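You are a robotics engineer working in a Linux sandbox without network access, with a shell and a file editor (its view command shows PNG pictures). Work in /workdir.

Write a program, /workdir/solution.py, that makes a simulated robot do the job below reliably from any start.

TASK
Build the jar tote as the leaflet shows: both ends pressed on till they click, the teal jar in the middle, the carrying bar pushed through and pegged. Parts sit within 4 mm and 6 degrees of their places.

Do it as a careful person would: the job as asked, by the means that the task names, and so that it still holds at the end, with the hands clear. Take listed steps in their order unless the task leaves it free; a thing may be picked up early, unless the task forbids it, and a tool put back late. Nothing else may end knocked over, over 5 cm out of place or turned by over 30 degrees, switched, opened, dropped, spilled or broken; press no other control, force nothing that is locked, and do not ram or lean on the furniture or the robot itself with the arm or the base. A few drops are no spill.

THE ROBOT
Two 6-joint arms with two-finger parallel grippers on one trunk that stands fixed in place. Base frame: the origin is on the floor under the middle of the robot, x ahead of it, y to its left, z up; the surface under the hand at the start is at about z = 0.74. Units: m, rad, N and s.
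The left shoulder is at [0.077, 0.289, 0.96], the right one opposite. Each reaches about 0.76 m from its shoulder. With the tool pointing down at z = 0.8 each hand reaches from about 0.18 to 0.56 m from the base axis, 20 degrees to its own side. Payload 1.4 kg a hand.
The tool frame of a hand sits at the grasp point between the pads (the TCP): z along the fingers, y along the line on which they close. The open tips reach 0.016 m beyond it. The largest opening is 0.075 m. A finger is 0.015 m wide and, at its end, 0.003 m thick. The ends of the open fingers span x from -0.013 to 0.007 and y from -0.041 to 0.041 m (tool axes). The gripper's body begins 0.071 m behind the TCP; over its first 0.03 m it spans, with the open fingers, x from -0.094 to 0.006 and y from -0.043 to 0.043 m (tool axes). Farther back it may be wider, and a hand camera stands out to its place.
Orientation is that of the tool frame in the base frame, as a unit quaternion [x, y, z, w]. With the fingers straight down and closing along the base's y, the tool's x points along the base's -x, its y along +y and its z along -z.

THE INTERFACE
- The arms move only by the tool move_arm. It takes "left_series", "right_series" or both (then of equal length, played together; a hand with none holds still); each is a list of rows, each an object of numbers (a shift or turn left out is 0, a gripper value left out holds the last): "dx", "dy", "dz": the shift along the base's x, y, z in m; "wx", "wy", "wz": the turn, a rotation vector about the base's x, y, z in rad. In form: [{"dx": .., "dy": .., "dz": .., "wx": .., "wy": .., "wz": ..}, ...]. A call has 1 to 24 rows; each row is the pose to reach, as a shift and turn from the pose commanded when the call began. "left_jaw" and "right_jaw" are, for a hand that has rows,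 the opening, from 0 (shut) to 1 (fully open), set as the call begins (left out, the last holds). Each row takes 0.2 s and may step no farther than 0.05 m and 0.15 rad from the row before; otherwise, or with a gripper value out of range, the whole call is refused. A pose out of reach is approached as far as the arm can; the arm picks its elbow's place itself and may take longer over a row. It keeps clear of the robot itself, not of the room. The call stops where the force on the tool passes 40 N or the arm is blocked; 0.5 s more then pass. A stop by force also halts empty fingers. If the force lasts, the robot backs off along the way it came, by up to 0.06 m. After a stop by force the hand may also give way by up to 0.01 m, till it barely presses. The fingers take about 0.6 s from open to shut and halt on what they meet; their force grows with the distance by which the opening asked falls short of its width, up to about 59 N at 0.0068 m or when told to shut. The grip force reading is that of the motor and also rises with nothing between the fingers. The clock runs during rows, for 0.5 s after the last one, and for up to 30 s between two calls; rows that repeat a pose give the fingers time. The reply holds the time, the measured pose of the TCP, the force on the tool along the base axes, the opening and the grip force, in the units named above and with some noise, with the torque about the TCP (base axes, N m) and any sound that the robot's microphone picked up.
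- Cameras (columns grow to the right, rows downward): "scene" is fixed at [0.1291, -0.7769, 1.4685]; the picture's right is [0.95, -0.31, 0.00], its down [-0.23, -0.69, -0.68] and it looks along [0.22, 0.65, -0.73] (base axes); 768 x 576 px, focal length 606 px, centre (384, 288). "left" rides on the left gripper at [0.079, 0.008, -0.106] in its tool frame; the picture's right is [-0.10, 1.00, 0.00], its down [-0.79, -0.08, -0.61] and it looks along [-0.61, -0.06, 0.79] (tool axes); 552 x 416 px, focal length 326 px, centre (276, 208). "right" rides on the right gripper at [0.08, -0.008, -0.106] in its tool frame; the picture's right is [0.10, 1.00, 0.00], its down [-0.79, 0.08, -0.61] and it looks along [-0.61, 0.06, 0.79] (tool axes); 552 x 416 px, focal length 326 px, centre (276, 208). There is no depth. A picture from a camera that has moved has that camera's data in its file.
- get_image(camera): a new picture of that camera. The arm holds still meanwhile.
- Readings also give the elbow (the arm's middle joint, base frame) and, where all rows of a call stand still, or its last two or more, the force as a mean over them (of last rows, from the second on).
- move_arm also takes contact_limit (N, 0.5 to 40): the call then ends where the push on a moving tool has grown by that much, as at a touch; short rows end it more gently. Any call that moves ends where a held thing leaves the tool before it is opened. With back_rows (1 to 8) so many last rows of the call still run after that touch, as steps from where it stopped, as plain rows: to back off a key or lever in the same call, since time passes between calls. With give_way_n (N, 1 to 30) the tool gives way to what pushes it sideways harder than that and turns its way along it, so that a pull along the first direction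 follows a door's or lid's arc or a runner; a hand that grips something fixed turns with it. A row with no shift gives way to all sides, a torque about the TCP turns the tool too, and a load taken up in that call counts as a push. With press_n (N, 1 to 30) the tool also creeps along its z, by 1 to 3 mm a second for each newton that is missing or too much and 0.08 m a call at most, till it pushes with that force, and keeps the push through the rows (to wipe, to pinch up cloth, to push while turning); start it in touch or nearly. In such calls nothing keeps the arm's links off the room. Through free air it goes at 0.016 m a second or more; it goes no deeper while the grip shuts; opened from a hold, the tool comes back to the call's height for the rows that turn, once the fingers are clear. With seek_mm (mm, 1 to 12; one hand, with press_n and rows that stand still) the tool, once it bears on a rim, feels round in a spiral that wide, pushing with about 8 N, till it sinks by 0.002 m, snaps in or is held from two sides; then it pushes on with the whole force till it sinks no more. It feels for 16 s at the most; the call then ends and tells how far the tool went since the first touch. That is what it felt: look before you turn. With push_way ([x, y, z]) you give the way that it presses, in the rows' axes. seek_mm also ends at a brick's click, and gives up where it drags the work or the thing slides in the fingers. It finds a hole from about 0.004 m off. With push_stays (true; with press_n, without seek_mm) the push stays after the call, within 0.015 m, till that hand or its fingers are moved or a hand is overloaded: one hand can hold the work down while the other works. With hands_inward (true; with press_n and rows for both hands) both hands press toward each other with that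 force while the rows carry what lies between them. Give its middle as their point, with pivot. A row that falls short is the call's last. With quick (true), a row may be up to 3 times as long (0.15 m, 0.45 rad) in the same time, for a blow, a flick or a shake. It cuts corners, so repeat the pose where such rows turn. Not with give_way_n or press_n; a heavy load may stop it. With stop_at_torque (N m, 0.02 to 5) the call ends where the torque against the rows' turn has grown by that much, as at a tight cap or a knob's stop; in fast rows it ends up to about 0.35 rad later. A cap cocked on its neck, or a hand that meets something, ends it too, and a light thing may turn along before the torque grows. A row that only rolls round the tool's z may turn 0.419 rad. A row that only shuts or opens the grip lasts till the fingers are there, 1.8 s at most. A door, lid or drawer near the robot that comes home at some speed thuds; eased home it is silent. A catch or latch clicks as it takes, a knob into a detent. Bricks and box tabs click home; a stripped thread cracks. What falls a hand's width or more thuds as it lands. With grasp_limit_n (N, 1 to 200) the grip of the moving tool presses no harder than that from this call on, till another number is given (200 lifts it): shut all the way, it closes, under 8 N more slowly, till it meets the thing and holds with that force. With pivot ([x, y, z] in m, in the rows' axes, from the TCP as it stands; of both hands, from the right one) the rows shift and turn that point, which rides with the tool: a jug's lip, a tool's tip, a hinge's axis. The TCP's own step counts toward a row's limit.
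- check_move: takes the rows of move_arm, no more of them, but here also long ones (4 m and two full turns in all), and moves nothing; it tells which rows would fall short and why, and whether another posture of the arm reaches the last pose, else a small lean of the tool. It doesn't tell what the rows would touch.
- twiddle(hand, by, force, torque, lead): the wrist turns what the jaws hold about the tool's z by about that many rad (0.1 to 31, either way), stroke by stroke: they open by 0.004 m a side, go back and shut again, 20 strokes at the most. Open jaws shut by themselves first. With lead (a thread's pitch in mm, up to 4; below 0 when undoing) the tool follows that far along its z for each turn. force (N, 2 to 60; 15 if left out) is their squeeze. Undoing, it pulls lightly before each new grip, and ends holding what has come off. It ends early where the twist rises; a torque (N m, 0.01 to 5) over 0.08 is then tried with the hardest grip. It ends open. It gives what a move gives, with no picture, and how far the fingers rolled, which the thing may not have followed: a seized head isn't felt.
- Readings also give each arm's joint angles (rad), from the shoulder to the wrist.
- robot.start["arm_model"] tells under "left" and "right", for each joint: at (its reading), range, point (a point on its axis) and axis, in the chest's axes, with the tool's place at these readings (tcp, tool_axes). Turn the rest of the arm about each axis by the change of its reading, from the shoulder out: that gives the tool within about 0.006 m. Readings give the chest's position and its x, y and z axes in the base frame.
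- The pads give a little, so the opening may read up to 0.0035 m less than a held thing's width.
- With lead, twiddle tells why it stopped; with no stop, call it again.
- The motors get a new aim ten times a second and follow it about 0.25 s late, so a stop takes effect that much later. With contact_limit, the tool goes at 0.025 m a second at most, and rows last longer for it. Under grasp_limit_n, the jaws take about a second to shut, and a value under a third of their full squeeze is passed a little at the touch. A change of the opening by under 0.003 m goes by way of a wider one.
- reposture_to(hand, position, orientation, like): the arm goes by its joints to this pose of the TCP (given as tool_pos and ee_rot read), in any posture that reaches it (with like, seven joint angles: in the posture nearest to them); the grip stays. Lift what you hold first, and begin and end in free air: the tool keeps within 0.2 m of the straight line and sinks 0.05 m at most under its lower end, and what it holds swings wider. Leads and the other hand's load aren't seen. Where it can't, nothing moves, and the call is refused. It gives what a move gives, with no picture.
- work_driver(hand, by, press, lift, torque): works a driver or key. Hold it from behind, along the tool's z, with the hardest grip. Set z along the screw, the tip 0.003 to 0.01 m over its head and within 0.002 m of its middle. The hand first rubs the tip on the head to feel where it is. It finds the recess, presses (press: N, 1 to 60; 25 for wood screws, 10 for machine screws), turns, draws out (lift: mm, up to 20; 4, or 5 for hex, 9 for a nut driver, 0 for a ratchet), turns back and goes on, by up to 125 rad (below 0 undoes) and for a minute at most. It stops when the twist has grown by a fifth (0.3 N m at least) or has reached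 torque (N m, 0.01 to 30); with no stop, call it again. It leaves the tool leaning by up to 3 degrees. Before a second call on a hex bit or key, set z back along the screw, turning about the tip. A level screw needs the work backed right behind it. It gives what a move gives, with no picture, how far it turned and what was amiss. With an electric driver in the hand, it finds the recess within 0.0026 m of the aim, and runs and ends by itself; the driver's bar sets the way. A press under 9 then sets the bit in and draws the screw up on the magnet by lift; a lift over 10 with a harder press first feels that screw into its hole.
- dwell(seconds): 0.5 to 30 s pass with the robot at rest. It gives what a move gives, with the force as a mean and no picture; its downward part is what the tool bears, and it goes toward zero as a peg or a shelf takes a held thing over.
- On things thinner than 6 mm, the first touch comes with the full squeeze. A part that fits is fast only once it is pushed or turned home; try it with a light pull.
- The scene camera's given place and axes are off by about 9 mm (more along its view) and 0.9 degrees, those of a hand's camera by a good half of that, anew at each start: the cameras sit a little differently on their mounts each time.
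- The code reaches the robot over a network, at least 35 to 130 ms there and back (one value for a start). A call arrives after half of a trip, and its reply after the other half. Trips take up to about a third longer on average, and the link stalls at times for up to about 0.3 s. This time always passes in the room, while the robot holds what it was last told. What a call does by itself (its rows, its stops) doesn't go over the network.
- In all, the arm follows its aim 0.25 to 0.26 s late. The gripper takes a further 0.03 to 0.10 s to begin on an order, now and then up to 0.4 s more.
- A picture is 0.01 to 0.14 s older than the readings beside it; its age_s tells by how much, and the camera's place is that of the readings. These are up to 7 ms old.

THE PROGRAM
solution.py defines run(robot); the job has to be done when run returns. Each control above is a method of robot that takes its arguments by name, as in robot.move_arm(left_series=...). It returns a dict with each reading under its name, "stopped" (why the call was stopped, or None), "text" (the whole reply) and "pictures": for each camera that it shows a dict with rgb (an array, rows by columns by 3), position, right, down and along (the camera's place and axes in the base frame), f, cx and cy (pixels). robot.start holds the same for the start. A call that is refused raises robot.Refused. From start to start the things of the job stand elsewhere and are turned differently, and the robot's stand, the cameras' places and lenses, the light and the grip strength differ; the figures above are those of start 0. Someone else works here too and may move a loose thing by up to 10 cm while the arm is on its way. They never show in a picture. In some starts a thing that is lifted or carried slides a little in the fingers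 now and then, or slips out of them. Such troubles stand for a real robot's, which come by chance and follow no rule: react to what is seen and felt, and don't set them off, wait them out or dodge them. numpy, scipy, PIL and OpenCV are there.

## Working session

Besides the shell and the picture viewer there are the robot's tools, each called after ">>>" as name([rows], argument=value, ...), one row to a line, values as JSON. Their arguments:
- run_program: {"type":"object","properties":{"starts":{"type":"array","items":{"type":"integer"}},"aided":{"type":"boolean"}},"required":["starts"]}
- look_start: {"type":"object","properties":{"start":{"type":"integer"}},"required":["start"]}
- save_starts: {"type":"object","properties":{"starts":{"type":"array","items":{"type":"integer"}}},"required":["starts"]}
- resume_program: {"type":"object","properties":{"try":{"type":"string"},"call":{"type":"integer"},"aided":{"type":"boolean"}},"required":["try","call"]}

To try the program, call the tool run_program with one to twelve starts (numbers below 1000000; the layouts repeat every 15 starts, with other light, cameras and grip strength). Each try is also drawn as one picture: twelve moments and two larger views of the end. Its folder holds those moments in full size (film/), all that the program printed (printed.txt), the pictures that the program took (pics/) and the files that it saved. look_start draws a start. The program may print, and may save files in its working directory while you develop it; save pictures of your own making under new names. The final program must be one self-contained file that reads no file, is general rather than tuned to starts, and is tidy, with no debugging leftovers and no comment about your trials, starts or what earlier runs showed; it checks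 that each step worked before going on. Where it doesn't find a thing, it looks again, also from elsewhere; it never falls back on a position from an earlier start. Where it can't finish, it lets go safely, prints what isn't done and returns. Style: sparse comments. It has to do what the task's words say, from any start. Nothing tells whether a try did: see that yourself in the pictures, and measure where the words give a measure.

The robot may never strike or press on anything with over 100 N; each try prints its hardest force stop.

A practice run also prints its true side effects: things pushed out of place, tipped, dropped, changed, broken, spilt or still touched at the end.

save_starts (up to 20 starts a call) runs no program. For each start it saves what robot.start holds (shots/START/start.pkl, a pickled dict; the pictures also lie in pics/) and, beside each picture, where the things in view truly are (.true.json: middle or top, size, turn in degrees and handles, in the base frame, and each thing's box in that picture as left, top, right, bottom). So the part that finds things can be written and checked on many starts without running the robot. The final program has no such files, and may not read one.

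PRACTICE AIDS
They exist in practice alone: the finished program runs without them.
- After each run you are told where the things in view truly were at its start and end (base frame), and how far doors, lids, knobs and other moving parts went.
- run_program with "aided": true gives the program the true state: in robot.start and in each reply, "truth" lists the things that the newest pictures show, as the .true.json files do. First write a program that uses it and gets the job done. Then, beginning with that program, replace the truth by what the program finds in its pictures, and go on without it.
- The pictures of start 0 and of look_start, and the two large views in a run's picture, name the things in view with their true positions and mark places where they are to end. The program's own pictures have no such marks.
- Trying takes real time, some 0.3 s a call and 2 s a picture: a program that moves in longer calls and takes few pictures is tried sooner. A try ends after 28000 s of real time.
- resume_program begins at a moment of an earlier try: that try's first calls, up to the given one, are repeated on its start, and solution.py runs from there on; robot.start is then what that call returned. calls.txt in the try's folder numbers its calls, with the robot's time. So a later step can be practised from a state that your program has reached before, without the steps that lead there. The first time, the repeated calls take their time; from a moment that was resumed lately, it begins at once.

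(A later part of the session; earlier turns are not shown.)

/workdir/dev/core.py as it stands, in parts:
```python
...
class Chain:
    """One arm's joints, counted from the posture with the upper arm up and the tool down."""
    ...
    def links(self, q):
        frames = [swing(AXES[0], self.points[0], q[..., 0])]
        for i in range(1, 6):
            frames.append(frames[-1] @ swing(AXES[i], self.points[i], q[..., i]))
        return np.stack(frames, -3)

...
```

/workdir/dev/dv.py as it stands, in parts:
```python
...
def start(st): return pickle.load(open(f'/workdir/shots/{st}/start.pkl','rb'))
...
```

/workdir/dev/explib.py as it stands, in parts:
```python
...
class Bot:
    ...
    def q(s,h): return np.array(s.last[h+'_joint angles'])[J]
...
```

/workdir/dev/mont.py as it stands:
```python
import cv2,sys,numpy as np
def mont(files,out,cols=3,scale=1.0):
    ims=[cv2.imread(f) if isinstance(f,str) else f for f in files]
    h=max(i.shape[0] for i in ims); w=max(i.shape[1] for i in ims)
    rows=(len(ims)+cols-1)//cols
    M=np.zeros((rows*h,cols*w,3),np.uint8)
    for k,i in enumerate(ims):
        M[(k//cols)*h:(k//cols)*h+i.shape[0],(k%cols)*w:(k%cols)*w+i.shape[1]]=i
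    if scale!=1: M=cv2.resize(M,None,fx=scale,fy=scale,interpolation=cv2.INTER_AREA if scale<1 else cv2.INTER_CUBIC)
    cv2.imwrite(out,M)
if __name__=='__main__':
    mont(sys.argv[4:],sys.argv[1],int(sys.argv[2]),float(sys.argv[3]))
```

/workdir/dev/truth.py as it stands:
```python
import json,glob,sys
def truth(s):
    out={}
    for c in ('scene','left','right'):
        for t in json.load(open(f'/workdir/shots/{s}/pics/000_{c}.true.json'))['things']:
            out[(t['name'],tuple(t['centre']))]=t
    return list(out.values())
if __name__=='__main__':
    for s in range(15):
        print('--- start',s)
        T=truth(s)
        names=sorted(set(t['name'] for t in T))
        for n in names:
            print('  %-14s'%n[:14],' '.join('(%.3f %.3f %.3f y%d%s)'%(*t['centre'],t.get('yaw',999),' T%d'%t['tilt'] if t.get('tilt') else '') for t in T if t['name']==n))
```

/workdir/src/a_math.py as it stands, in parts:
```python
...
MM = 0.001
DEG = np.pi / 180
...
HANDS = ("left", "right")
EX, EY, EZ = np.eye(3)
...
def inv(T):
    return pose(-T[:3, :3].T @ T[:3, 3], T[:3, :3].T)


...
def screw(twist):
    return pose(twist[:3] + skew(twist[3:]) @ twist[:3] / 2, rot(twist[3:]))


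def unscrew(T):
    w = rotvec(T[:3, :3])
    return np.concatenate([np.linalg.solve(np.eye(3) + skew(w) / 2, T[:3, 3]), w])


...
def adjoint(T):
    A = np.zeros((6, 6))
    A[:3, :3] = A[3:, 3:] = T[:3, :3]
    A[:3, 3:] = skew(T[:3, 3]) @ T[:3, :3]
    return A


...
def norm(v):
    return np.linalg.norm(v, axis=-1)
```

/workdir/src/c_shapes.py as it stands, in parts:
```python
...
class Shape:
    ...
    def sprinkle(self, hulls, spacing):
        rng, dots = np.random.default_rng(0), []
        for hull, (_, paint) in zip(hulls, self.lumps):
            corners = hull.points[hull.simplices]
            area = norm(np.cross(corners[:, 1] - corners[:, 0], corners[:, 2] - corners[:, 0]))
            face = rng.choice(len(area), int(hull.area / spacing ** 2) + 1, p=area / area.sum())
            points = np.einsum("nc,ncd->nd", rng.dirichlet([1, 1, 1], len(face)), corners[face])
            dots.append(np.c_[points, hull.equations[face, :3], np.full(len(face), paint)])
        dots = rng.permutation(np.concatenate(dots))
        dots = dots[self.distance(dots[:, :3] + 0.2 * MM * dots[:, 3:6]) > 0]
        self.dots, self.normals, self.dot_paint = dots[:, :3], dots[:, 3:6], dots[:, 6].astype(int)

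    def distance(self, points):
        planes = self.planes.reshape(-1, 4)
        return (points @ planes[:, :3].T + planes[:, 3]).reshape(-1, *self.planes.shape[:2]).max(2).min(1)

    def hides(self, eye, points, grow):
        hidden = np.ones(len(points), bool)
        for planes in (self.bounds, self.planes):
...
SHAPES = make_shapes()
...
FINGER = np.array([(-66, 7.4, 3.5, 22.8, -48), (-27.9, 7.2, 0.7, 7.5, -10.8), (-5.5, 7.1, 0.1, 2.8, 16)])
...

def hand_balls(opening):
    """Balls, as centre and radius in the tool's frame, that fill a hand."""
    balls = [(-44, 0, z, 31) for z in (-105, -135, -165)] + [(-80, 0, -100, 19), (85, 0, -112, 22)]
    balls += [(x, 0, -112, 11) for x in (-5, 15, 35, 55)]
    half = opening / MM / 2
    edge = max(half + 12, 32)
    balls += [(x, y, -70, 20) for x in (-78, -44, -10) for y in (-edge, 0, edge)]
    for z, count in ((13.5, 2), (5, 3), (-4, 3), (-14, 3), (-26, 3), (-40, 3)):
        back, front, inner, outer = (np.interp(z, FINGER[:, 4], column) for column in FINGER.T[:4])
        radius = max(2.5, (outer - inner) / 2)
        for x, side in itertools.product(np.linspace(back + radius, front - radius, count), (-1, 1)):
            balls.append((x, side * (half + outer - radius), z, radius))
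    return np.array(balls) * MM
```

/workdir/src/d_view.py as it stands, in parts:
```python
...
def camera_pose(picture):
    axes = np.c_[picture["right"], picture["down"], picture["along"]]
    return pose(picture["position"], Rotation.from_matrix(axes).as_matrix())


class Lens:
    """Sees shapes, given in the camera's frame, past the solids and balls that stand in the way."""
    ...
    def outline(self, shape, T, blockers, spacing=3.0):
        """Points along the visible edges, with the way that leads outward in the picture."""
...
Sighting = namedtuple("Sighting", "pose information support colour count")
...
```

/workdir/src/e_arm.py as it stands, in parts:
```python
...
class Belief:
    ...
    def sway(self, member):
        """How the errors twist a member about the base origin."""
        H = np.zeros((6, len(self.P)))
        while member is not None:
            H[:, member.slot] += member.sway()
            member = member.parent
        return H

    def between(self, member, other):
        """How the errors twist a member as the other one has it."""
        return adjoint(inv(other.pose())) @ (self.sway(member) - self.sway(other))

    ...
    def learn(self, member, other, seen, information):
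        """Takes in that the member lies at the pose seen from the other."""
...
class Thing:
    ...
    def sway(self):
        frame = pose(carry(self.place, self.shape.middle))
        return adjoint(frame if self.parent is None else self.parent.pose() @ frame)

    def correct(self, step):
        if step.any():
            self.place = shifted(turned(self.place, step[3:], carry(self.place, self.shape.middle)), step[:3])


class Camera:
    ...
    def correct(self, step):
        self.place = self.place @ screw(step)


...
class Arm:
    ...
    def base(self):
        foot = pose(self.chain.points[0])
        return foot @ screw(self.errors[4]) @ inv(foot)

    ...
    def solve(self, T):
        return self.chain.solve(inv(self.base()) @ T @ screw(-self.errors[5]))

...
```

```bash
cd /workdir; cat src/d_view.py
```

```text
# ---------------------------------------------------------------- pictures

# Log colours are mixed into a magenta-green tone, a blue-orange tone and a brightness.
TONES = np.array([[1, -1.75, 0.75], [-0.75, -0.25, 1], [0, 1, 0]], np.float32)
# Each paint's tones against the table's, then how far they stray.
PAINTS = np.array([(0, 0, -0.1, 0.07, 0.09, 1.6), (0.37, -0.35, -0.6, 0.11, 0.22, 1.0),
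                   (0.2, -0.43, -0.1, 0.09, 0.22, 1.1), (0.22, -0.03, 0.4, 0.12, 0.2, 0.9),
                   (0.24, 0, -0.1, 0.1, 0.17, 0.9), (-0.35, 0.45, -0.4, 0.2, 0.25, 1.2),
                   (0.26, 0.08, -0.9, 0.1, 0.17, 0.8)], np.float32)


def likeness(tones, paint):
    miss = ((tones - PAINTS[paint, :3]) / PAINTS[paint, 3:]) ** 2
    return 1 / (1 + (miss[..., 0] + miss[..., 1] + miss[..., 2]) ** 3)


def camera_pose(picture):
    axes = np.c_[picture["right"], picture["down"], picture["along"]]
    return pose(picture["position"], Rotation.from_matrix(axes).as_matrix())


class Lens:
    """Sees shapes, given in the camera's frame, past the solids and balls that stand in the way."""

    def __init__(self, picture):
        self.f = picture["f"]
        self.centre = np.array([picture["cx"], picture["cy"]]) - 0.5
        self.size = np.array(picture["rgb"].shape[1::-1])

    def project(self, X):
        return X[..., :2] * (self.f / np.maximum(X[..., 2:], 1e-3)) + self.centre

    def rays(self, u):
        return np.c_[(u - self.centre) / self.f, np.ones(len(u))]

    def frames(self, X, border=4):
        u = self.project(X)
        return (X[..., 2] > 0.03) & (u > border).all(-1) & (u < self.size - 1 - border).all(-1)

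    def sees(self, X, blockers):
        solids, balls = blockers
        seen = self.frames(X)
        for shape, T, grow in solids:
            if seen.any():
                back = inv(T)
                seen[seen] = ~shape.hides(back[:3, 3], carry(back, X[seen]), grow)
        if len(balls) and seen.any():
            depth = norm(X[seen])[:, None]
            along = np.clip(X[seen] / depth @ balls[:, :3].T, 0, depth)
            closest = along ** 2 - 2 * along * (X[seen] / depth @ balls[:, :3].T) + norm(balls[:, :3]) ** 2
            seen[seen] = (closest > balls[:, 3] ** 2).all(1)
        return seen

    def outline(self, shape, T, blockers, spacing=3.0):
        """Points along the visible edges, with the way that leads outward in the picture."""
        sight = inv(T)[:3, 3] - shape.start
        left, right = (sight * shape.left).sum(1) > 0, (sight * shape.right).sum(1) > 0
        a, d = carry(T, shape.start), shape.step @ T[:3, :3].T
        shown = ((left != right) | (shape.sharp & left)) & self.frames(a + d / 2, -30)
        length = np.minimum(norm(self.project(a + d) - self.project(a)), 80) * shown
        count = np.diff(np.floor(np.cumsum(np.r_[0, length]) / spacing)).astype(int)
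        edge = np.repeat(np.arange(len(count)), count)
        share = (np.arange(len(edge)) - np.repeat(np.cumsum(count) - count, count) + 0.5) / count[edge]
        points = shape.start[edge] + share[:, None] * shape.step[edge]
        seen = self.sees(carry(T, points), (blockers[0] + [(shape, T, -0.3 * MM)], blockers[1]))
        edge, points = edge[seen], points[seen]
        across = np.cross(a[edge], d[edge])
        outward = (shape.left[edge] + shape.right[edge]) @ T[:3, :3].T
        normal = unit(across[:, :2]) * np.where((across * outward).sum(1) < 0, -1, 1)[:, None]
        return Outline(points, normal, shape.paint[edge], (left != right)[edge], shape.group[edge])

    def slopes(self, outline, T):
        """How far each point moves along its normal, in pixels, for a twist of the shape."""
        X = carry(T, outline.points)
        way = np.c_[outline.normal, -(outline.normal * X[:, :2]).sum(1) / X[:, 2]] * self.f / X[:, 2:]
        return np.c_[way, np.cross(X, way)]

    def trust(self, outline, T):
        """One over each point's variance; the points of one edge share part of their error."""
        shared = np.hypot(0.15, 0.08 * MM * self.f / carry(T, outline.points)[:, 2])
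        crowd = np.bincount(outline.group)[outline.group]
        return np.where(outline.rim, 1, 0.4) / (0.4 ** 2 + crowd * shared ** 2)


Outline = namedtuple("Outline", "points normal paint rim group")
Sighting = namedtuple("Sighting", "pose information support colour count")


class View(Lens):
    def __init__(self, picture, table):
        super().__init__(picture)
        self.rgb = cv2.GaussianBlur(picture["rgb"].astype(np.float32), (0, 0), 0.6)
        self.tones = cv2.transform(cv2.log(self.rgb + 8), TONES)
        sample = self.tones[::4, ::4].reshape(-1, 3)
        for reach in (0.13, 0.06):
            green = (abs(sample[:, :2] - table[:2]) < (reach, 2 * reach)).all(1)
            if green.mean() > 0.04:
                table = np.median(sample[green], 0)
        self.table = table
        self.tones -= table
        self.covered = np.zeros(self.size[::-1], np.uint8)
        self.maps = {}

    def sample(self, image, u):
        flat_u = u.reshape(len(u), -1, 2).astype(np.float32)
        found = cv2.remap(image, flat_u, None, cv2.INTER_LINEAR, borderMode=cv2.BORDER_REPLICATE)
        return found.reshape(u.shape[:-1] + image.shape[2:])

    def cover(self, solids, balls):
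        for shape, T, _ in solids:
            for points, _ in shape.lumps:
                X = carry(T, points)
                if X[:, 2].min() > 0.015:
                    cv2.fillConvexPoly(self.covered, cv2.convexHull(self.project(X).astype(np.int32)), 1)
        for ball in balls[balls[:, 2] > 1.2 * balls[:, 3]]:
            radius = self.f * ball[3] * norm(ball[:3]) / ball[2] ** 2
            cv2.circle(self.covered, tuple(int(c) for c in self.project(ball[:3])), int(radius), 1, -1)
        self.covered = cv2.dilate(self.covered, np.ones((5, 5)))

    def paint_map(self, paint, blur):
        """Half-size map of a paint; what the robot covers, and the frame, count as undecided."""
        if (paint, blur) not in self.maps:
            if blur:
                found = cv2.GaussianBlur(self.paint_map(paint, 0), (0, 0), blur / 2)
            else:
                found = np.where(self.covered[::2, ::2], np.float32(0.3), likeness(self.tones[::2, ::2], paint))
            found[[0, -1]] = found[:, [0, -1]] = 0.3
            self.maps[paint, blur] = found
        return self.maps[paint, blur]

    def painted(self, u, paints, blur):
        """The mean, for each row of pixel places, of how well they show their paints."""
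        total = 0
        for paint in np.unique(paints):
            total = total + self.sample(self.paint_map(paint, blur), u[:, paints == paint] / 2).sum(1)
        return total / len(paints)

    def faces(self, shape, T, blockers, most=250):
        X = carry(T, shape.dots)
        front = np.nonzero((shape.normals @ T[:3, :3].T * X).sum(1) < -0.2 * norm(X))[0]
        front = front[self.frames(X[front])][:most]
        return front[self.sees(X[front], (blockers[0] + [(shape, T, -0.3 * MM)], blockers[1]))]

    def search(self, shape, T, spread, blockers, rng):
        """The pose within the spread that best fills the shape with its paints and no more."""
        root = np.linalg.cholesky(spread + 1e-12 * np.eye(6))
        mean, scatter, first = np.zeros(6), 1.5 * np.eye(6), T
        for blur, tries in ((8, 600), (8, 250), (4, 200), (4, 200), (2, 150), (2, 150), (1, 150)):
            if blur != 1 and tries != 250:
                outline, faces = self.outline(shape, T, blockers, 5), self.faces(shape, T, blockers, 60)
                rim = rng.permutation(np.nonzero(outline.rim)[0])[:90]
                if len(rim) < 6 or len(faces) < 3:
                    return T
                X = carry(first, np.r_[outline.points[rim], shape.dots[faces]])
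                normal, paints = outline.normal[rim], outline.paint[rim]
            draws = mean + rng.standard_normal((tries, 6)) @ np.linalg.cholesky(scatter).T
            v, w = np.hsplit(draws @ root.T, 2)
            u = self.project(X @ Rotation.from_rotvec(w).as_matrix().transpose(0, 2, 1)
                             + (v + np.cross(w, v) / 2)[:, None])
            edge, off = u[:, :len(rim)], (1 + 0.6 * blur) * normal
            score = (self.painted(u[:, len(rim):], shape.dot_paint[faces], blur) - 0.002 * (draws ** 2).sum(1)
                     + self.painted(edge - off, paints, blur) - 1.5 * self.painted(edge + off, paints, blur))
            best = draws[np.argsort(-score)[:16]]
            mean, scatter = best[:6].mean(0), 1.3 * np.cov(best.T) + 0.15 * scatter
            T = screw(root @ mean) @ first
        return T

    def edges(self, u, outline, reach):
        """The three likeliest edges along each point's normal: their offsets and weights."""
        offsets = np.arange(-reach - 2, reach + 2.1, 0.5)
        line = u[:, None] + offsets[:, None] * outline.normal[:, None]
        aside = outline.normal[:, None, ::-1] * (1, -1)
        profile = sum(self.sample(self.rgb, line + k * aside) for k in (-1, 0, 1)) / 3
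        slope = norm(profile[:, 5:-3] - profile[:, 3:-5])
        contrast = slope / (profile[:, 4:-4].mean(2) + 40)
        alike = likeness(self.sample(self.tones, line), outline.paint[:, None])
        inner, outer = alike[:, :-8], alike[:, 8:]
        fitting = np.where(outline.rim[:, None], inner * (1 - 0.5 * outer), inner * outer)
        weight = np.clip((contrast - 0.015) / 0.06, 0, 1) * (0.25 + 0.75 * fitting)
        before, peak, after = slope[:, :-2], slope[:, 1:-1], slope[:, 2:]
        weight = weight[:, 1:-1] * (peak > before) * (peak >= after)
        exact = offsets[5:-5] + 0.25 * (before - after) / np.minimum(before - 2 * peak + after, -1e-6)
        best = np.argsort(-weight, 1)[:, :3]
        return np.take_along_axis(exact, best, 1), np.take_along_axis(weight, best, 1)

    def align(self, shape, T, expected, spread, blockers):
        """Lays the shape's edges on the picture's, starting from T."""
        for reach, widths in ((5, (2.5, 2, 1.5, 1.2, 1)), (2.5, (0.9, 0.7, 0.7, 0.6))):
            outline = self.outline(shape, T, blockers)
            if outline.rim.sum() < 8:
                return Sighting(T, np.zeros((6, 6)), 0, 0, 0)
            u, trust = self.project(carry(T, outline.points)), self.trust(outline, T)
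            offsets, weights = self.edges(u, outline, reach)
            for width in widths:
                misses = offsets - ((self.project(carry(T, outline.points)) - u) * outline.normal).sum(1)[:, None]
                odds = weights * np.exp(-0.5 * (misses / width) ** 2)
                share = odds / (odds.sum(1, keepdims=True) + 0.12)
                slopes = self.slopes(outline, T)
                information = slopes.T * (trust * share.sum(1)) @ slopes
                pull = slopes.T @ (trust * (share * misses).sum(1))
                step = np.linalg.solve(np.eye(6) + spread @ information, spread @ pull - unscrew(T @ inv(expected)))
                T = screw(step) @ T
        faces = self.faces(shape, T, blockers)
        colour = 0.5
        if len(faces):
            tones = self.sample(self.tones, self.project(carry(T, shape.dots[faces])))
            colour = likeness(tones, shape.dot_paint[faces]).mean()
        return Sighting(T, information, share.sum(1)[outline.rim].mean() / 0.85, colour, outline.rim.sum())

    def find(self, shape, expected, spread, blockers, rng, widely=False):
        outline = self.outline(shape, expected, blockers, 8)
        if outline.rim.sum() < 4:
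            return Sighting(expected, np.zeros((6, 6)), 0, 0, 0)
        slopes = self.slopes(outline, expected)
        found = self.align(shape, expected, expected, spread, blockers)
        if widely or np.mean((slopes @ spread * slopes).sum(1)) > 2 ** 2:
            other = self.align(shape, self.search(shape, expected, spread, blockers, rng), expected, spread, blockers)
            if other.support + other.colour > found.support + found.colour and other.count > 0.5 * found.count:
                found = other
        return found
```

```bash
cd /workdir; cat src/e_arm.py; cat dev/dv.py; cat dev/build.py
```

```text
# ---------------------------------------------------------------- what is believed, and how surely

def doubt(shift, turn):
    """Six standard deviations from millimetres and degrees."""
    return np.r_[np.broadcast_to(shift, 3) * MM, np.broadcast_to(turn, 3) * DEG]


class Belief:
    """One Kalman filter over the errors of both arms, their cameras and all things."""

    def __init__(self):
        self.P = np.zeros((0, 0))
        self.members = []

    def join(self, member, sigma):
        member.slot = np.arange(len(sigma)) + len(self.P)
        self.P = np.pad(self.P, (0, len(sigma)))
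        self.members.append(member)
        self.loosen(member.slot, sigma)

    def loosen(self, slot, sigma, keep=1.0):
        self.P[slot] *= keep
        self.P[:, slot] *= keep
        self.P[slot, slot] += np.square(sigma)

    def sway(self, member):
        """How the errors twist a member about the base origin."""
        H = np.zeros((6, len(self.P)))
        while member is not None:
            H[:, member.slot] += member.sway()
            member = member.parent
        return H

    def between(self, member, other):
        """How the errors twist a member as the other one has it."""
        return adjoint(inv(other.pose())) @ (self.sway(member) - self.sway(other))

    def spread(self, member, other):
        H = self.between(member, other)
        return H @ self.P @ H.T

    def learn(self, member, other, seen, information):
        """Takes in that the member lies at the pose seen from the other."""
        total = np.zeros(len(self.P))
        for _ in range(3):
            H = self.between(member, other)
            miss = unscrew(seen @ inv(member.pose()) @ other.pose())
            gain = self.P @ H.T @ np.linalg.solve(np.eye(6) + information @ H @ self.P @ H.T, information)
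            step = gain @ (miss + H @ total) - total
            total += step
            for each in self.members:
                each.correct(step[each.slot])
            if abs(step).max() < 0.004:
                break
        self.P -= gain @ H @ self.P
        self.P = (self.P + self.P.T) / 2


class Thing:
    """A body whose place is given in its parent: the table (None), a hand or another thing."""

    def __init__(self, kind, shape, place, parent=None):
        self.kind, self.shape, self.place, self.parent = kind, shape, place, parent
        self.misses = 0
        self.site = None

    def pose(self):
        return self.place if self.parent is None else self.parent.pose() @ self.place

    def sway(self):
        frame = pose(carry(self.place, self.shape.middle))
        return adjoint(frame if self.parent is None else self.parent.pose() @ frame)

    def correct(self, step):
        if step.any():
            self.place = shifted(turned(self.place, step[3:], carry(self.place, self.shape.middle)), step[:3])


class Camera:
    def __init__(self, arm, picture):
        self.parent, self.lens = arm, Lens(picture)
        self.given = self.place = inv(arm.chain.first) @ camera_pose(picture)
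        self.table = np.array([-0.25, -0.23, 4.86], np.float32)

    def pose(self):
        return self.parent.pose() @ self.place

    def sway(self):
        return adjoint(self.pose())

    def correct(self, step):
        self.place = self.place @ screw(step)


# ---------------------------------------------------------------- the arms

ROW = ("dx", "dy", "dz", "wx", "wy", "wz")
WIDEST = 0.075
STIFFNESS = np.array([80, 80, 80, 10, 10, 10])
TRAIL = np.array([5.5, 13.5, 9.5, 8, 8, 7]) * 0.001
PLAY = 0.003
STRAY = 0.002


class Arm:
    """Moves in true joint angles, which differ from the readings by errors that the belief learns."""

    def __init__(self, robot, hand, belief):
        self.robot, self.hand, self.belief = robot, hand, belief
        self.chain = Chain(robot.start, hand)
        self.parent = self.held = None
        self.reply = robot.start
        self.opening = robot.start[hand + "_grip_width"]
        self.read = self.aim = self.chain.solve(self.chain.first)
        self.side = np.zeros(6)
        # Rows: joint offsets, sag under weight, play in the gears, the unexplained rest, base and tool offsets.
        self.errors = np.zeros((6, 6))
        self.errors[1] = np.array([0, 0.06, 0.03, 0.3, 0.5, 0]) * DEG
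        self.errors[2] = np.array([-2.5, 0, 0, -0.5, -1, -1]) * 0.001
        belief.join(self, np.r_[np.array([1, 1, 1.3, 2.5, 1.3, 2]) * DEG, np.array([0, 0.08, 0.12, 0.3, 0.5, 0.3]) * DEG,
                                np.array([1, 0.5, 0.5, 1.5, 1.5, 2]) * 0.001, np.full(6, STRAY),
                                doubt(3, (0.4, 0.8, 0.4)), doubt((0.7, 0.3, 1.5), 0.2)])
        self.camera = Camera(self, robot.start["pictures"][hand])
        belief.join(self.camera, doubt((4, 5, 6), 0.4))
        # For each joint, how far the command lies off the reading: on average, and more while it moves.
        self.trail = np.c_[np.zeros(6), TRAIL]
        self.trail_doubt = np.tile(np.diag([0.01, 0.002]) ** 2, (6, 1, 1))
        self.correct(np.zeros(36))

    def correct(self, step):
        self.errors = self.errors + step.reshape(6, 6)
        self.now = None

    def factors(self, read, side):
        return np.stack(np.broadcast_arrays(1, self.chain.weight(read), side, 1), -2)

    def state(self):
        if self.now is None:
            factors = self.factors(self.read, self.side)
            q = self.read + (factors * self.errors[:4]).sum(0)
            self.now = q, self.tool(q), factors
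        return self.now

    def joints(self):
        return self.state()[0]

    def pose(self):
        return self.state()[1]

    def base(self):
        foot = pose(self.chain.points[0])
        return foot @ screw(self.errors[4]) @ inv(foot)

    def tool(self, q):
        return self.base() @ self.chain.tool(q) @ screw(self.errors[5])

    def solve(self, T):
        return self.chain.solve(inv(self.base()) @ T @ screw(-self.errors[5]))

    def room(self, q):
        """How far, in rad, the joints stay from their limits and the elbow from straight."""
        read = q - self.errors[0]
        fore = self.chain.points[3] - self.chain.points[2]
        bend = q[..., 2] + np.arctan2(fore[0], fore[2])
        room = np.minimum(np.minimum(read - self.chain.low, self.chain.high - read).min(-1), (bend - 0.2) / 2)
        return np.nan_to_num(np.minimum(room, 1.4 - abs(q[..., 4])), nan=-1)

    def sway(self):
        q, T, factors = self.state()
        twists = adjoint(self.base()) @ self.chain.twists(q)
        return np.hstack([twists * row for row in factors] + [adjoint(pose(self.chain.points[0])), adjoint(T)])

    def balls(self, q, opening):
        """Balls that fill the arm and hand at each of the joint angles q; the hand's come first."""
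        frames, p = self.base() @ self.chain.links(q), self.chain.points
        hand = hand_balls(opening)
        parts = [(self.tool(q), hand[:, :3], hand[:, 3]),
                 (frames[:, 3], np.array([p[4] + 0.055 * EX, p[4] + 0.075 * EX, p[3], p[3] - 0.03 * EZ]), 0.037),
                 (frames[:, 2], np.linspace(p[2] + 0.055 * EZ, p[3], 6), 0.038),
                 (frames[:, 1], np.linspace(p[1], p[2], 6), 0.052)]
        found = []
        for T, centres, radius in parts:
            centres = centres @ T[:, :3, :3].transpose(0, 2, 1) + T[:, None, :3, 3]
            found.append(np.dstack([centres, np.broadcast_to(radius, centres.shape[:2])]))
        return np.concatenate(found, 1)

    def note(self, T):
        read = self.chain.solve(T)
        if np.isnan(read).any():
            return
        change = read - self.read
        keep = np.exp(-norm(change) / 0.5)
        self.belief.loosen(self.slot[18:24], STRAY * np.sqrt(1 - keep ** 2), keep)
        self.errors[3] *= keep
        self.side = np.clip(self.side + change / PLAY, -1, 1)
        self.read, self.now = read, None

    def send(self, rows, jaw=None, **options):
        options[self.hand + "_series"] = [dict(zip(ROW, map(float, row))) for row in rows]
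        if jaw is not None:
            options[self.hand + "_jaw"] = float(np.clip(jaw / WIDEST, 0, 1))
        self.reply = self.robot.move_arm(**options)
        self.opening = self.reply[self.hand + "_grip_width"]
        self.note(pose(self.reply[self.hand + "_tool_pos"],
                       Rotation.from_quat(self.reply[self.hand + "_ee_rot"]).as_matrix()))

    def grip(self, opening, **options):
        self.send(np.zeros((5, 6)), opening, **options)

    def drive(self, path, push=None, free=True, jaw=None):
        """Follows true joint angles, one set a row, leading each joint by what its friction takes.

        push holds for each row a force and torque, about the base origin, that the tool is to exert.
        """
        steps = np.diff(path, axis=0, prepend=self.joints()[None])
        ways = np.array(list(itertools.accumulate(steps / PLAY, lambda a, b: np.clip(a + b, -1, 1),
                                                  initial=np.zeros(6)))[1:])
        sides = np.where(abs(ways) > 0.9, ways, self.side)
        goals = path - (self.factors(path - self.errors[0], sides) * self.errors[:4]).sum(-2)
        aims = goals + self.trail[:, 0] + self.trail[:, 1] * ways
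        if push is not None:
            aims += np.einsum("nij,ni->nj", self.chain.twists(path), push) / STIFFNESS
        travel = norm(steps).sum()
        for first in range(0, len(aims), 20):
            chunk, origin = aims[first:first + 20], self.chain.tool(self.aim)
            self.send([gap(origin, T) for T in self.chain.tool(chunk)], jaw)
            self.aim = chunk[-1]
            if self.reply["stopped"]:
                self.aim = self.read
                self.trail_doubt[:, 0, 0] += 0.01 ** 2
                return False
            self.side = np.where(abs(ways[first + len(chunk) - 1]) > 0.9, sides[first + len(chunk) - 1], self.side)
        self.trail_doubt[:, 0, 0] += 0.001 ** 2 + (0.006 * travel) ** 2
        if free:
            terms = np.c_[np.ones(6), ways[-1]] * (abs(ways[-1]) > 0.9)[:, None]
            lever = np.einsum("jab,jb->ja", self.trail_doubt, terms)
            gain = lever / ((lever * terms).sum(1, keepdims=True) + 0.003 ** 2)
            self.trail += gain * (goals[-1] - self.read)[:, None]
            self.trail_doubt -= gain[:, :, None] * lever[:, None]
        return True

    def line(self, start, goal, pace=0.03, last=0.002):
        """Joint angles along a straight joint move, eased at both ends; pace is in metres a row."""
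        step = gap(self.tool(start), self.tool(goal))
        length = max(norm(step[:3]), 0.3 * norm(step[3:]), 0.35 * abs(goal - start).max(), 1e-6)
        marks, stride = [length], last
        while marks[-1] > stride:
            marks.append(marks[-1] - stride)
            stride = min(1.7 * stride, pace, max(marks[-1] / 2, min(0.012, pace)))
        return start + np.outer(marks[::-1], goal - start) / length

    def straight(self, start, goal, pace=0.01, last=0.001):
        """Joint angles along a straight move of the tool."""
        first, second = self.solve(start), self.solve(goal)
        shares = (self.line(first, second, pace, last) - first) @ (second - first) / max(norm(second - first) ** 2, 1e-18)
        return self.solve(np.array([stepped(start, share * gap(start, goal)) for share in shares]))
from core import *
import pickle,json
from truth import truth
from mont import mont
np.set_printoptions(precision=2,suppress=True,linewidth=200)
U6=np.repeat([MM,DEG],3)
KIND={'tote floor':'floor','tote end':'end','side slat':'slat','carrying bar':'bar','painted jar':'jar','turned peg':'peg','slotted stand':'stand','peg block':'block'}
def things_of(tr):
    out=[[KIND[t['name']],flat(t['centre'][0],t['centre'][1],t['foot_top_z'][0]+(.008 if 'bar' in t['name'] else 0),t['yaw']*DEG)] for t in tr if t['name'] in KIND]
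    jars=[o for o in out if o[0]=='jar']
    if len(jars)==3: min(jars,key=lambda o:o[1][0,3])[0]='teal jar'
    return out
def campose(p): return pose(p['position'],Rotation.from_matrix(np.c_[p['right'],p['down'],p['along']]).as_matrix())
def start(st): return pickle.load(open(f'/workdir/shots/{st}/start.pkl','rb'))
TABLE0=np.array([-.25,-.23,4.86],np.float32)
NOB=np.zeros((0,4))
def draw(rgb,view,items,s=2,flip=True,gamma=.8):
    im=cv2.resize((255*(rgb[:,:,::-1]/255.)**gamma).astype(np.uint8),None,fx=s,fy=s,interpolation=cv2.INTER_CUBIC)
    for shape,T,bl,col in items:
        o=view.outline(shape,T,bl,4 if s<2 else 3)
        for u in view.project(carry(T,o.points)): cv2.circle(im,tuple(np.round(((u+.5)*s-.5)*16).astype(int)),10,col,-1,cv2.LINE_AA,4)
    return im[::-1,::-1].copy() if flip else im
def ba_terms(v,shape,T,bl,dE,reach=2.5,width=.7):
    "slopes wrt pose and wrt shape parameters (dE: list of edge-array derivatives), misses, weights"
    o=v.outline(shape,T,bl)
    if len(o.points)<8: return None
    u=v.project(carry(T,o.points)); off,w=v.edges(u,o,reach)
    odds=w*np.exp(-.5*(off/width)**2); share=odds/(odds.sum(1,keepdims=True)+.12); W=share.sum(1)
    miss=(share*off).sum(1)/np.maximum(W,1e-9); S=v.slopes(o,T)
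    E=np.array(shape.edges)[o.group]; t=(norm(o.points-E[:,:3])/norm(E[:,3:6]-E[:,:3]))[:,None]
    D=np.array([(((d[o.group,:3]*(1-t)+d[o.group,3:6]*t)@T[:3,:3].T)*S[:,:3]).sum(1) for d in dE]).T.reshape(len(u),-1)
    return S,D,miss,W*v.trust(o,T),o
import glob,sys
def text(upto='z'):
    return "\n".join(open(f).read().rstrip('\n')+"\n\n" for f in sorted(glob.glob('/workdir/src/*.py')) if f.split('/')[-1][0]<=upto).replace('\n\n\n\n','\n\n\n').rstrip('\n')+'\n'
if __name__=='__main__':
    t=text()
    open('/workdir/dev/core.py','w').write(t)
    for f in sys.argv[1:]: t+='\n\n'+open(f).read()
    open('/workdir/solution.py','w').write(t)
    print(t.count('\n'),'lines')
```

View /workdir/start0/pics/000_scene.png

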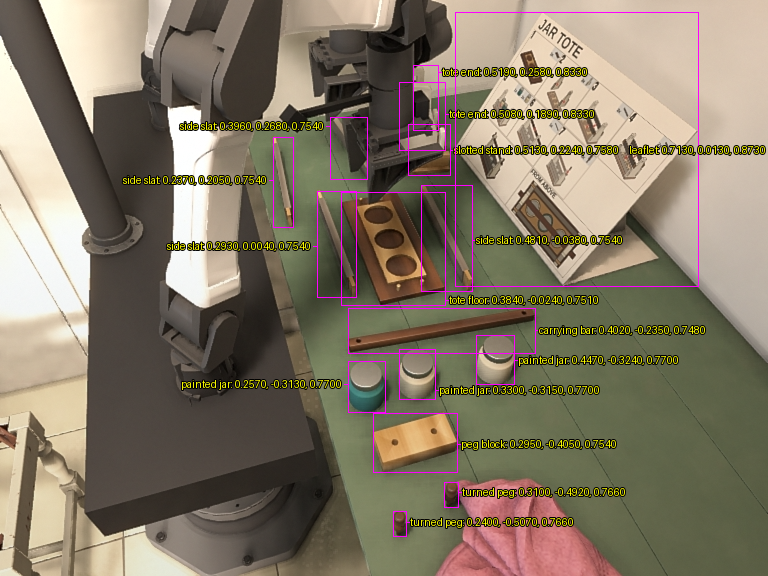

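```bash
cd /workdir; cat dev/truth.py; python dev/truth.py 2>&1 | head -40; ls shots/0 shots/0/pics; cat shots/0/pics/*scene.true.json | head -c 2500
```

```text
import json,glob,sys
def truth(s):
    out={}
    for c in ('scene','left','right'):
        for t in json.load(open(f'/workdir/shots/{s}/pics/000_{c}.true.json'))['things']:
            out[(t['name'],tuple(t['centre']))]=t
    return list(out.values())
if __name__=='__main__':
    for s in range(15):
        print('--- start',s)
        T=truth(s)
        names=sorted(set(t['name'] for t in T))
        for n in names:
            print('  %-14s'%n[:14],' '.join('(%.3f %.3f %.3f y%d%s)'%(*t['centre'],t.get('yaw',999),' T%d'%t['tilt'] if t.get('tilt') else '') for t in T if t['name']==n))
--- start 0
  carrying bar   (0.402 -0.235 0.748 y-5)
  leaflet        (0.713 0.013 0.873 y-87)
  painted jar    (0.447 -0.324 0.770 y-41) (0.257 -0.313 0.770 y3) (0.330 -0.315 0.770 y-101)
  peg block      (0.295 -0.405 0.754 y-90)
  side slat      (0.481 -0.038 0.754 y-93) (0.293 0.004 0.754 y-90) (0.237 0.205 0.754 y-94) (0.396 0.268 0.754 y96)
  slotted stand  (0.513 0.224 0.758 y-99)
  tote end       (0.519 0.258 0.833 y-99) (0.508 0.189 0.833 y-99)
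  tote floor     (0.384 -0.024 0.751 y-91)
  turned peg     (0.240 -0.507 0.766 y113) (0.310 -0.492 0.766 y152)
--- start 1
  carrying bar   (0.463 -0.240 0.748 y1)
  painted jar    (0.592 -0.336 0.770 y25) (0.329 -0.330 0.770 y2) (0.484 -0.337 0.770 y36)
  peg block      (0.345 -0.405 0.754 y-90)
  side slat      (0.576 -0.059 0.754 y-89) (0.620 -0.039 0.754 y-92) (0.294 0.154 0.754 y87) (0.353 0.271 0.754 y94)
  slotted stand  (0.538 0.227 0.758 y-53)
  small pink t-s (0.422 -0.606 0.766 y999)
  tote end       (0.517 0.255 0.833 y-53) (0.559 0.199 0.833 y-53)
  tote floor     (0.439 -0.076 0.751 y-82)
  turned peg     (0.328 -0.275 0.766 y73) (0.282 -0.466 0.766 y-100)
--- start 2
  carrying bar   (0.464 -0.240 0.748 y0)
  painted jar    (0.506 -0.341 0.770 y32) (0.321 -0.298 0.770 y6) (0.421 -0.304 0.770 y-2)
  peg block      (0.345 -0.405 0.754 y-90)
  side slat      (0.526 -0.049 0.754 y-81) (0.597 -0.046 0.754 y-86) (0.279 0.177 0.754 y-92) (0.421 0.220 0.754 y-83)
  slotted stand  (0.541 0.213 0.758 y-72)
  small pink t-s (0.422 -0.606 0.766 y999)
  tote end       (0.530 0.246 0.833 y-72) (0.552 0.179 0.833 y-72)
  tote floor     (0.411 -0.065 0.751 y-98)
  turned peg     (0.264 -0.322 0.766 y137) (0.299 -0.486 0.766 y41)
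--- start 3
  carrying bar   (0.418 -0.243 0.748 y1)
  leaflet        (0.741 -0.157 0.873 y-87)
  painted jar    (0.561 -0.305 0.770 y49) (0.331 -0.308 0.770 y-32) (0.445 -0.321 0.770 y31)
  peg block      (0.322 -0.397 0.754 y-81)
  side slat      (0.555 -0.078 0.754 y-86) (0.599 -0.042 0.754 y-87) (0.326 0.135 0.754 y102) (0.532 0.343 0.754 y-14)
  slotted stand  (0.545 0.193 0.758 y-107)
  tote end       (0.555 0.226 0.833 y-107) (0.534 0.160 0.833 y-107)
  tote floor     (0.454 -0.069 0.751 y-87)
  turned peg     (0.329 -0.458 0.766 y49) (0.348 -0.393 0.772 y9)
shots/0:
pics
start.pkl

shots/0/pics:
000_left.json
000_left.png
000_left.true.json
000_right.json
000_right.png
000_right.true.json
000_scene.json
000_scene.png
000_scene.true.json
{"time_s": 0.0, "things": [{"name": "tote floor", "centre": [0.384, -0.024, 0.751], "size": [0.26, 0.11, 0.023], "yaw": -91.0, "tilt": 0, "foot_top_z": [0.74, 0.763], "box": [341, 192, 445, 305]}, {"name": "turned peg", "centre": [0.24, -0.507, 0.766], "size": [0.014, 0.014, 0.053], "yaw": 113.0, "tilt": 0, "foot_top_z": [0.74, 0.793], "box": [393, 511, 406, 536]}, {"name": "turned peg", "centre": [0.31, -0.492, 0.766], "size": [0.014, 0.014, 0.053], "yaw": 152.0, "tilt": 0, "foot_top_z": [0.74, 0.793], "box": [444, 482, 458, 507]}, {"name": "side slat", "centre": [0.481, -0.038, 0.754], "size": [0.254, 0.012, 0.028], "yaw": -93.0, "tilt": 0, "foot_top_z": [0.74, 0.768], "box": [421, 185, 472, 291]}, {"name": "side slat", "centre": [0.293, 0.004, 0.754], "size": [0.254, 0.012, 0.028], "yaw": -90.0, "tilt": 0, "foot_top_z": [0.74, 0.768], "box": [317, 191, 356, 297]}, {"name": "side slat", "centre": [0.237, 0.205, 0.754], "size": [0.254, 0.012, 0.028], "yaw": -94.0, "tilt": 0, "foot_top_z": [0.74, 0.768], "box": [273, 137, 293, 227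]}, {"name": "side slat", "centre": [0.396, 0.268, 0.754], "size": [0.254, 0.012, 0.028], "yaw": 96.0, "tilt": 0, "foot_top_z": [0.74, 0.768], "box": [330, 117, 367, 179]}, {"name": "painted jar", "centre": [0.447, -0.324, 0.77], "size": [0.05, 0.05, 0.06], "yaw": -41.0, "tilt": 0, "foot_top_z": [0.74, 0.8], "box": [476, 335, 514, 384]}, {"name": "painted jar", "centre": [0.257, -0.313, 0.77], "size": [0.05, 0.05, 0.06], "yaw": 3.0, "tilt": 0, "foot_top_z": [0.74, 0.8], "box": [348, 361, 385, 412]}, {"name": "painted jar", "centre": [0.33, -0.315, 0.77], "size": [0.05, 0.05, 0.06], "yaw": -101.0, "tilt": 0, "foot_top_z": [0.74, 0.8], "box": [399, 349, 435, 399]}, {"name": "carrying bar", "centre": [0.402, -0.235, 0.748], "size": [0.294, 0.016, 0.016], "yaw": -5.0, "tilt": 0, "foot_top_z": [0.74, 0.756], "box": [348, 308, 535, 353]}, {"name": "tote end", "centre": [0.519, 0.258, 0.833], "size": [0.016, 0.11, 0.171], "yaw": -99.0, "tilt": 0, "foot_top_z": [0.748, 0.919], "box": [413, 65, 438, 130]}, {"name": "tote end", "centre": [0.508, 0.189, 0.833], "size": [0.016, 0.11, 0.171], "yaw": -99.0, "tilt": 0, "foot_top_z": [0.748, 0.919], "box": [399, 82, 445, 150]}, {"name": "slotted stand", "centre": [0.513, 0.224, 0.758], "size": [0.13, 0.13, 0.036], "yaw": -99.0, "tilt": 0, "foot_top_z": [0.74, 0.776], "box": [408, 124, 450, 175]}, {"name": "peg block", "centre": [0.295, -0.405, 0.754], "size": [0.045, 0.1, 0.028], "yaw": -90.0, "t
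```

```bash
cd /workdir; python - <<'EOF'
import re
p='src/c_shapes.py'; s=open(p).read()
old=s[s.index('def hand_balls'):]
new='''@functools.lru_cache(maxsize=64)
def hand_balls(opening):
    """Balls, as centre and radius in the tool's frame, that fill a hand; the fingers' come last."""
    half = opening / 2
    balls = [(85, 0, -118, 22)] + [(x, 0, -126, 11) for x in (55, 35, 15, -5)]
    balls += [(-44, 0, z, 31) for z in (-105, -135, -165)] + [(-80, 0, -100, 19)]
    balls += [(x, y, -72, 19) for x in (-78, -44, -10) for y in (-32, 0, 32)]
    balls += [(x, y, -55, 11) for x in np.linspace(-86, -2, 5) for y in (-half - 17, half + 17)]
    for z, count in ((13.5, 2), (5, 3), (-4, 3), (-14, 3), (-26, 3), (-40, 3)):
        back, front, inner, outer = (np.interp(z, FINGER[:, 4], column) for column in FINGER.T[:4])
        radius = max(2.5, (outer - inner) / 2)
        for x, side in itertools.product(np.linspace(back + radius, front - radius, count), (-1, 1)):
            balls.append((x, side * (half + outer - radius), z, radius))
    return np.array(balls) * MM


FINGER_BALLS = 34
'''
s=s.replace(old,new)
s=s.replace('''        self.dots, self.normals, self.dot_paint = dots[:, :3], dots[:, 3:6], dots[:, 6].astype(int)
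''','''        self.dots, self.normals, self.dot_paint = dots[:, :3], dots[:, 3:6], dots[:, 6].astype(int)
        cloud = np.r_[self.corners, self.dots]
        chosen, apart = [], norm(cloud - self.middle)
        for _ in range(48):
            chosen.append(cloud[apart.argmax()])
            apart = np.minimum(apart, norm(cloud - chosen[-1]))
        self.probes = np.array(chosen)
''')
open(p,'w').write(s)

p='src/d_view.py'; s=open(p).read()
s=s.replace('Sighting = namedtuple("Sighting", "pose information support colour count")','Sighting = namedtuple("Sighting", "pose information pull support colour count", defaults=(0, 0, 0, 0, 0))')
s=s.replace('return Sighting(T, np.zeros((6, 6)), 0, 0, 0)','return Sighting(T)').replace('return Sighting(expected, np.zeros((6, 6)), 0, 0, 0)','return Sighting(expected)')
s=s.replace('''        return Sighting(T, information, share.sum(1)[outline.rim].mean() / 0.85, colour, outline.rim.sum())''','''        support = share.sum(1)[outline.rim].mean() / 0.85
        return Sighting(T, information, pull - information @ step, support, colour, outline.rim.sum())''')
open(p,'w').write(s)

p='src/e_arm.py'; s=open(p).read()
old=s[s.index('    def learn(self'):s.index('class Thing')]
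new='''    def learn(self, member, other, seen, information, pull=0):
        """Takes in that the member lies at the pose seen from the other, or off it as pull says."""
        total = np.zeros(len(self.P))
        for _ in range(3):
            H = self.between(member, other)
            miss = unscrew(seen @ inv(member.pose()) @ other.pose())
            gain = self.P @ H.T @ np.linalg.inv(np.eye(6) + information @ H @ self.P @ H.T)
            step = gain @ (information @ (miss + H @ total) + pull) - total
            total += step
            for each in self.members:
                each.correct(step[each.slot])
            if abs(step).max() < 0.004:
                break
        self.P -= gain @ information @ H @ self.P
        self.P = (self.P + self.P.T) / 2

    def attach(self, thing, parent):
        twist, T = self.sway(thing) - self.sway(parent), thing.pose()
        thing.parent, thing.place = parent, T if parent is None else inv(parent.pose()) @ T
        change = np.eye(len(self.P))
        change[thing.slot] = np.linalg.solve(thing.sway(), twist)
        self.P = change @ self.P @ change.T


'''
s=s.replace(old,new)
old=s[s.index('class Camera'):s.index('    def sway(self):\n        return adjoint(self.pose())')]
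new='''class Camera:
    def __init__(self, name, picture, arm=None):
        self.name, self.parent, self.lens = name, arm, Lens(picture)
        self.given = self.place = camera_pose(picture) if arm is None else inv(arm.chain.first) @ camera_pose(picture)
        self.table = np.array([-0.25, -0.23, 4.86], np.float32)

    def pose(self):
        return self.place if self.parent is None else self.parent.pose() @ self.place

'''
s=s.replace(old,new)
s=s.replace('self.camera = Camera(self, robot.start["pictures"][hand])','self.camera = Camera(hand, robot.start["pictures"][hand], self)')
old=s[s.index('    def balls(self'):s.index('        found = []\n')]
new='''    def balls(self, q, opening):
        """Balls that fill the arm and then the hand, at each of the joint angles q."""
        frames, p = self.base() @ self.chain.links(q), self.chain.points
        hand = hand_balls(round(opening / MM))
        parts = [(frames[:, 1], np.linspace(p[1], p[2], 6), 0.052),
                 (frames[:, 2], np.linspace(p[2] + 0.055 * EZ, p[3], 6), 0.038),
                 (frames[:, 3], p[4] + np.array([(0.05, 0, 0.01), (0.07, 0, 0.01), (0, 0, 0), (0, 0, 0.045)]), 0.037),
                 (frames[:, 5] @ self.chain.home @ screw(self.errors[5]), hand[:, :3], hand[:, 3])]
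'''
s=s.replace(old,new)
s=s.replace('PLAY = 0.003\n','PLAY = 0.003\nARM_BALLS = 16\n')
open(p,'w').write(s)
EOF
python dev/build.py; cd dev; python - <<'EOF'
from dv import *
s=start(0)
for h in HANDS:
    c=Chain(s,h); print(c.points*1000, c.home[:3,3]*1000, c.low/DEG,c.high/DEG)
print(len(hand_balls(20)), [ (k,v.planes.shape,len(v.start)) for k,v in SHAPES.items()])
EOF
cat explib.py | head -80
```

```text
866 lines
[[  60.    300.1   919.1 ]
 [  79.98  300.1   960.  ]
 [  79.96  300.1  1223.96]
 [ 324.95  300.1  1284.02]
 [ 324.96  300.1  1210.03]
 [ 324.96  300.1  1210.03]] [ 280.95  300.1  1043.68] [-173.  -88.  -88. -178.  -88. -118.] [148. 118.  85.  -2.  88. 118.]
[[  60.   -299.9   919.1 ]
 [  80.   -299.9   960.  ]
 [  80.   -299.9  1224.05]
 [ 324.96 -299.9  1284.02]
 [ 324.96 -299.9  1209.97]
 [ 324.96 -299.9  1209.97]] [ 280.97 -299.9  1043.71] [-148.  -88.  -88. -178.  -88. -118.] [173. 118.  85.  -2.  88. 118.]
62 [('floor', (10, 14, 4), 684), ('end', (8, 8, 4), 210), ('slat', (3, 6, 4), 136), ('bar', (1, 6, 4), 308), ('peg', (7, 10, 4), 272), ('stand', (5, 6, 4), 340), ('block', (1, 6, 4), 256), ('jar', (4, 18, 4), 416), ('teal jar', (4, 18, 4), 416)]
import numpy as np, cv2, pickle, sys, time
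from scipy.spatial.transform import Rotation as Rot
sys.path.insert(0,'/workdir/dev')
from kin0 import *
np.set_printoptions(precision=4,suppress=True,linewidth=200)
DOWN=np.array([[-1,0,0],[0,1,0],[0,0,-1.]])
def rz(a): return Rot.from_rotvec([0,0,a]).as_matrix()
def ry(a): return Rot.from_rotvec([0,a,0]).as_matrix()
def rx(a): return Rot.from_rotvec([a,0,0]).as_matrix()
CAMP={'left':np.array([.0795,.008,-.106]),'right':np.array([.0795,-.008,-.1075])}
def lookpose(h,T,az,el,d,off=18,roll=0):
    az,el,off=np.radians([az,el,off])
    u=np.array([np.cos(az)*np.cos(el),np.sin(az)*np.cos(el),-np.sin(el)])
    R=rz(az)@ry(-(np.pi/2-el-off))@DOWN
    R=Rot.from_rotvec(u*np.radians(roll)).as_matrix()@R
    return np.array(T)-d*u-R@CAMP[h],R
class Bot:
    def __init__(s,robot):
        s.r=robot; s.last=robot.start; s.n=0; s.log=[]
        s.kin={h:Kin(pickle.load(open('/workdir/shots/0/start.pkl','rb')),h) for h in ('left','right')}
    def pose(s,h):
        return np.array(s.last[h+'_tool_pos']),Rot.from_quat(s.last[h+'_ee_rot']).as_matrix()
    def q(s,h): return np.array(s.last[h+'_joint angles'])[J]
    def rows(s,h,rows,jaw=None,**kw):
        a={h+'_series':[dict(zip(('dx','dy','dz','wx','wy','wz'),map(float,r))) for r in rows]}
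        if jaw is not None: a[h+'_jaw']=jaw
        s.last=s.r.move_arm(**a,**kw)
        return s.last
    def go(s,h,p,R,jaw=None,step=0.04,**kw):
        p0,R0=s.pose(h)
        d=np.array(p)-p0; w=Rot.from_matrix(R@R0.T).as_rotvec()
        n=int(max(1,np.ceil(max(np.linalg.norm(d)/step,np.linalg.norm(w)/0.14))))
        assert n<=24
        return s.rows(h,[np.r_[d,w]*(k+1)/n for k in range(n)],jaw,**kw)
    def goj(s,h,p,R,jaw=None,lift=0.0):
        k=s.kin[h]; q0=s.q(h)
        q1,e=k.ik(np.array(p),R,q0)
        if e>1e-3:
            q1,e=k.ik(np.array(p),R)
        if e>1e-3: print('unreachable',h,p,q1,e); return None
        for n in range(1,25):
            P=[k.fk(q0+(q1-q0)*i/n) for i in range(n+1)]
            if all(np.linalg.norm(a[0]-b[0])<.045 and np.linalg.norm(Rot.from_matrix(a[1]@b[1].T).as_rotvec())<.135 for a,b in zip(P,P[1:])): break
        rows=[np.r_[a[0]-P[0][0],Rot.from_matrix(a[1]@P[0][1].T).as_rotvec()] for a in P[1:]]
        return s.rows(h,rows,jaw)
    def pic(s,c,tag=''):
        r=s.r.get_image(camera=c)
        s.log.append(dict(tag=tag,cam=c,pic=r['pictures'][c],truth=r.get('truth'),state={k:v for k,v in s.last.items() if k not in('pictures','truth')}))
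        return r['pictures'][c]
    def save(s):
        pickle.dump(s.log,open('log.pkl','wb'))
```

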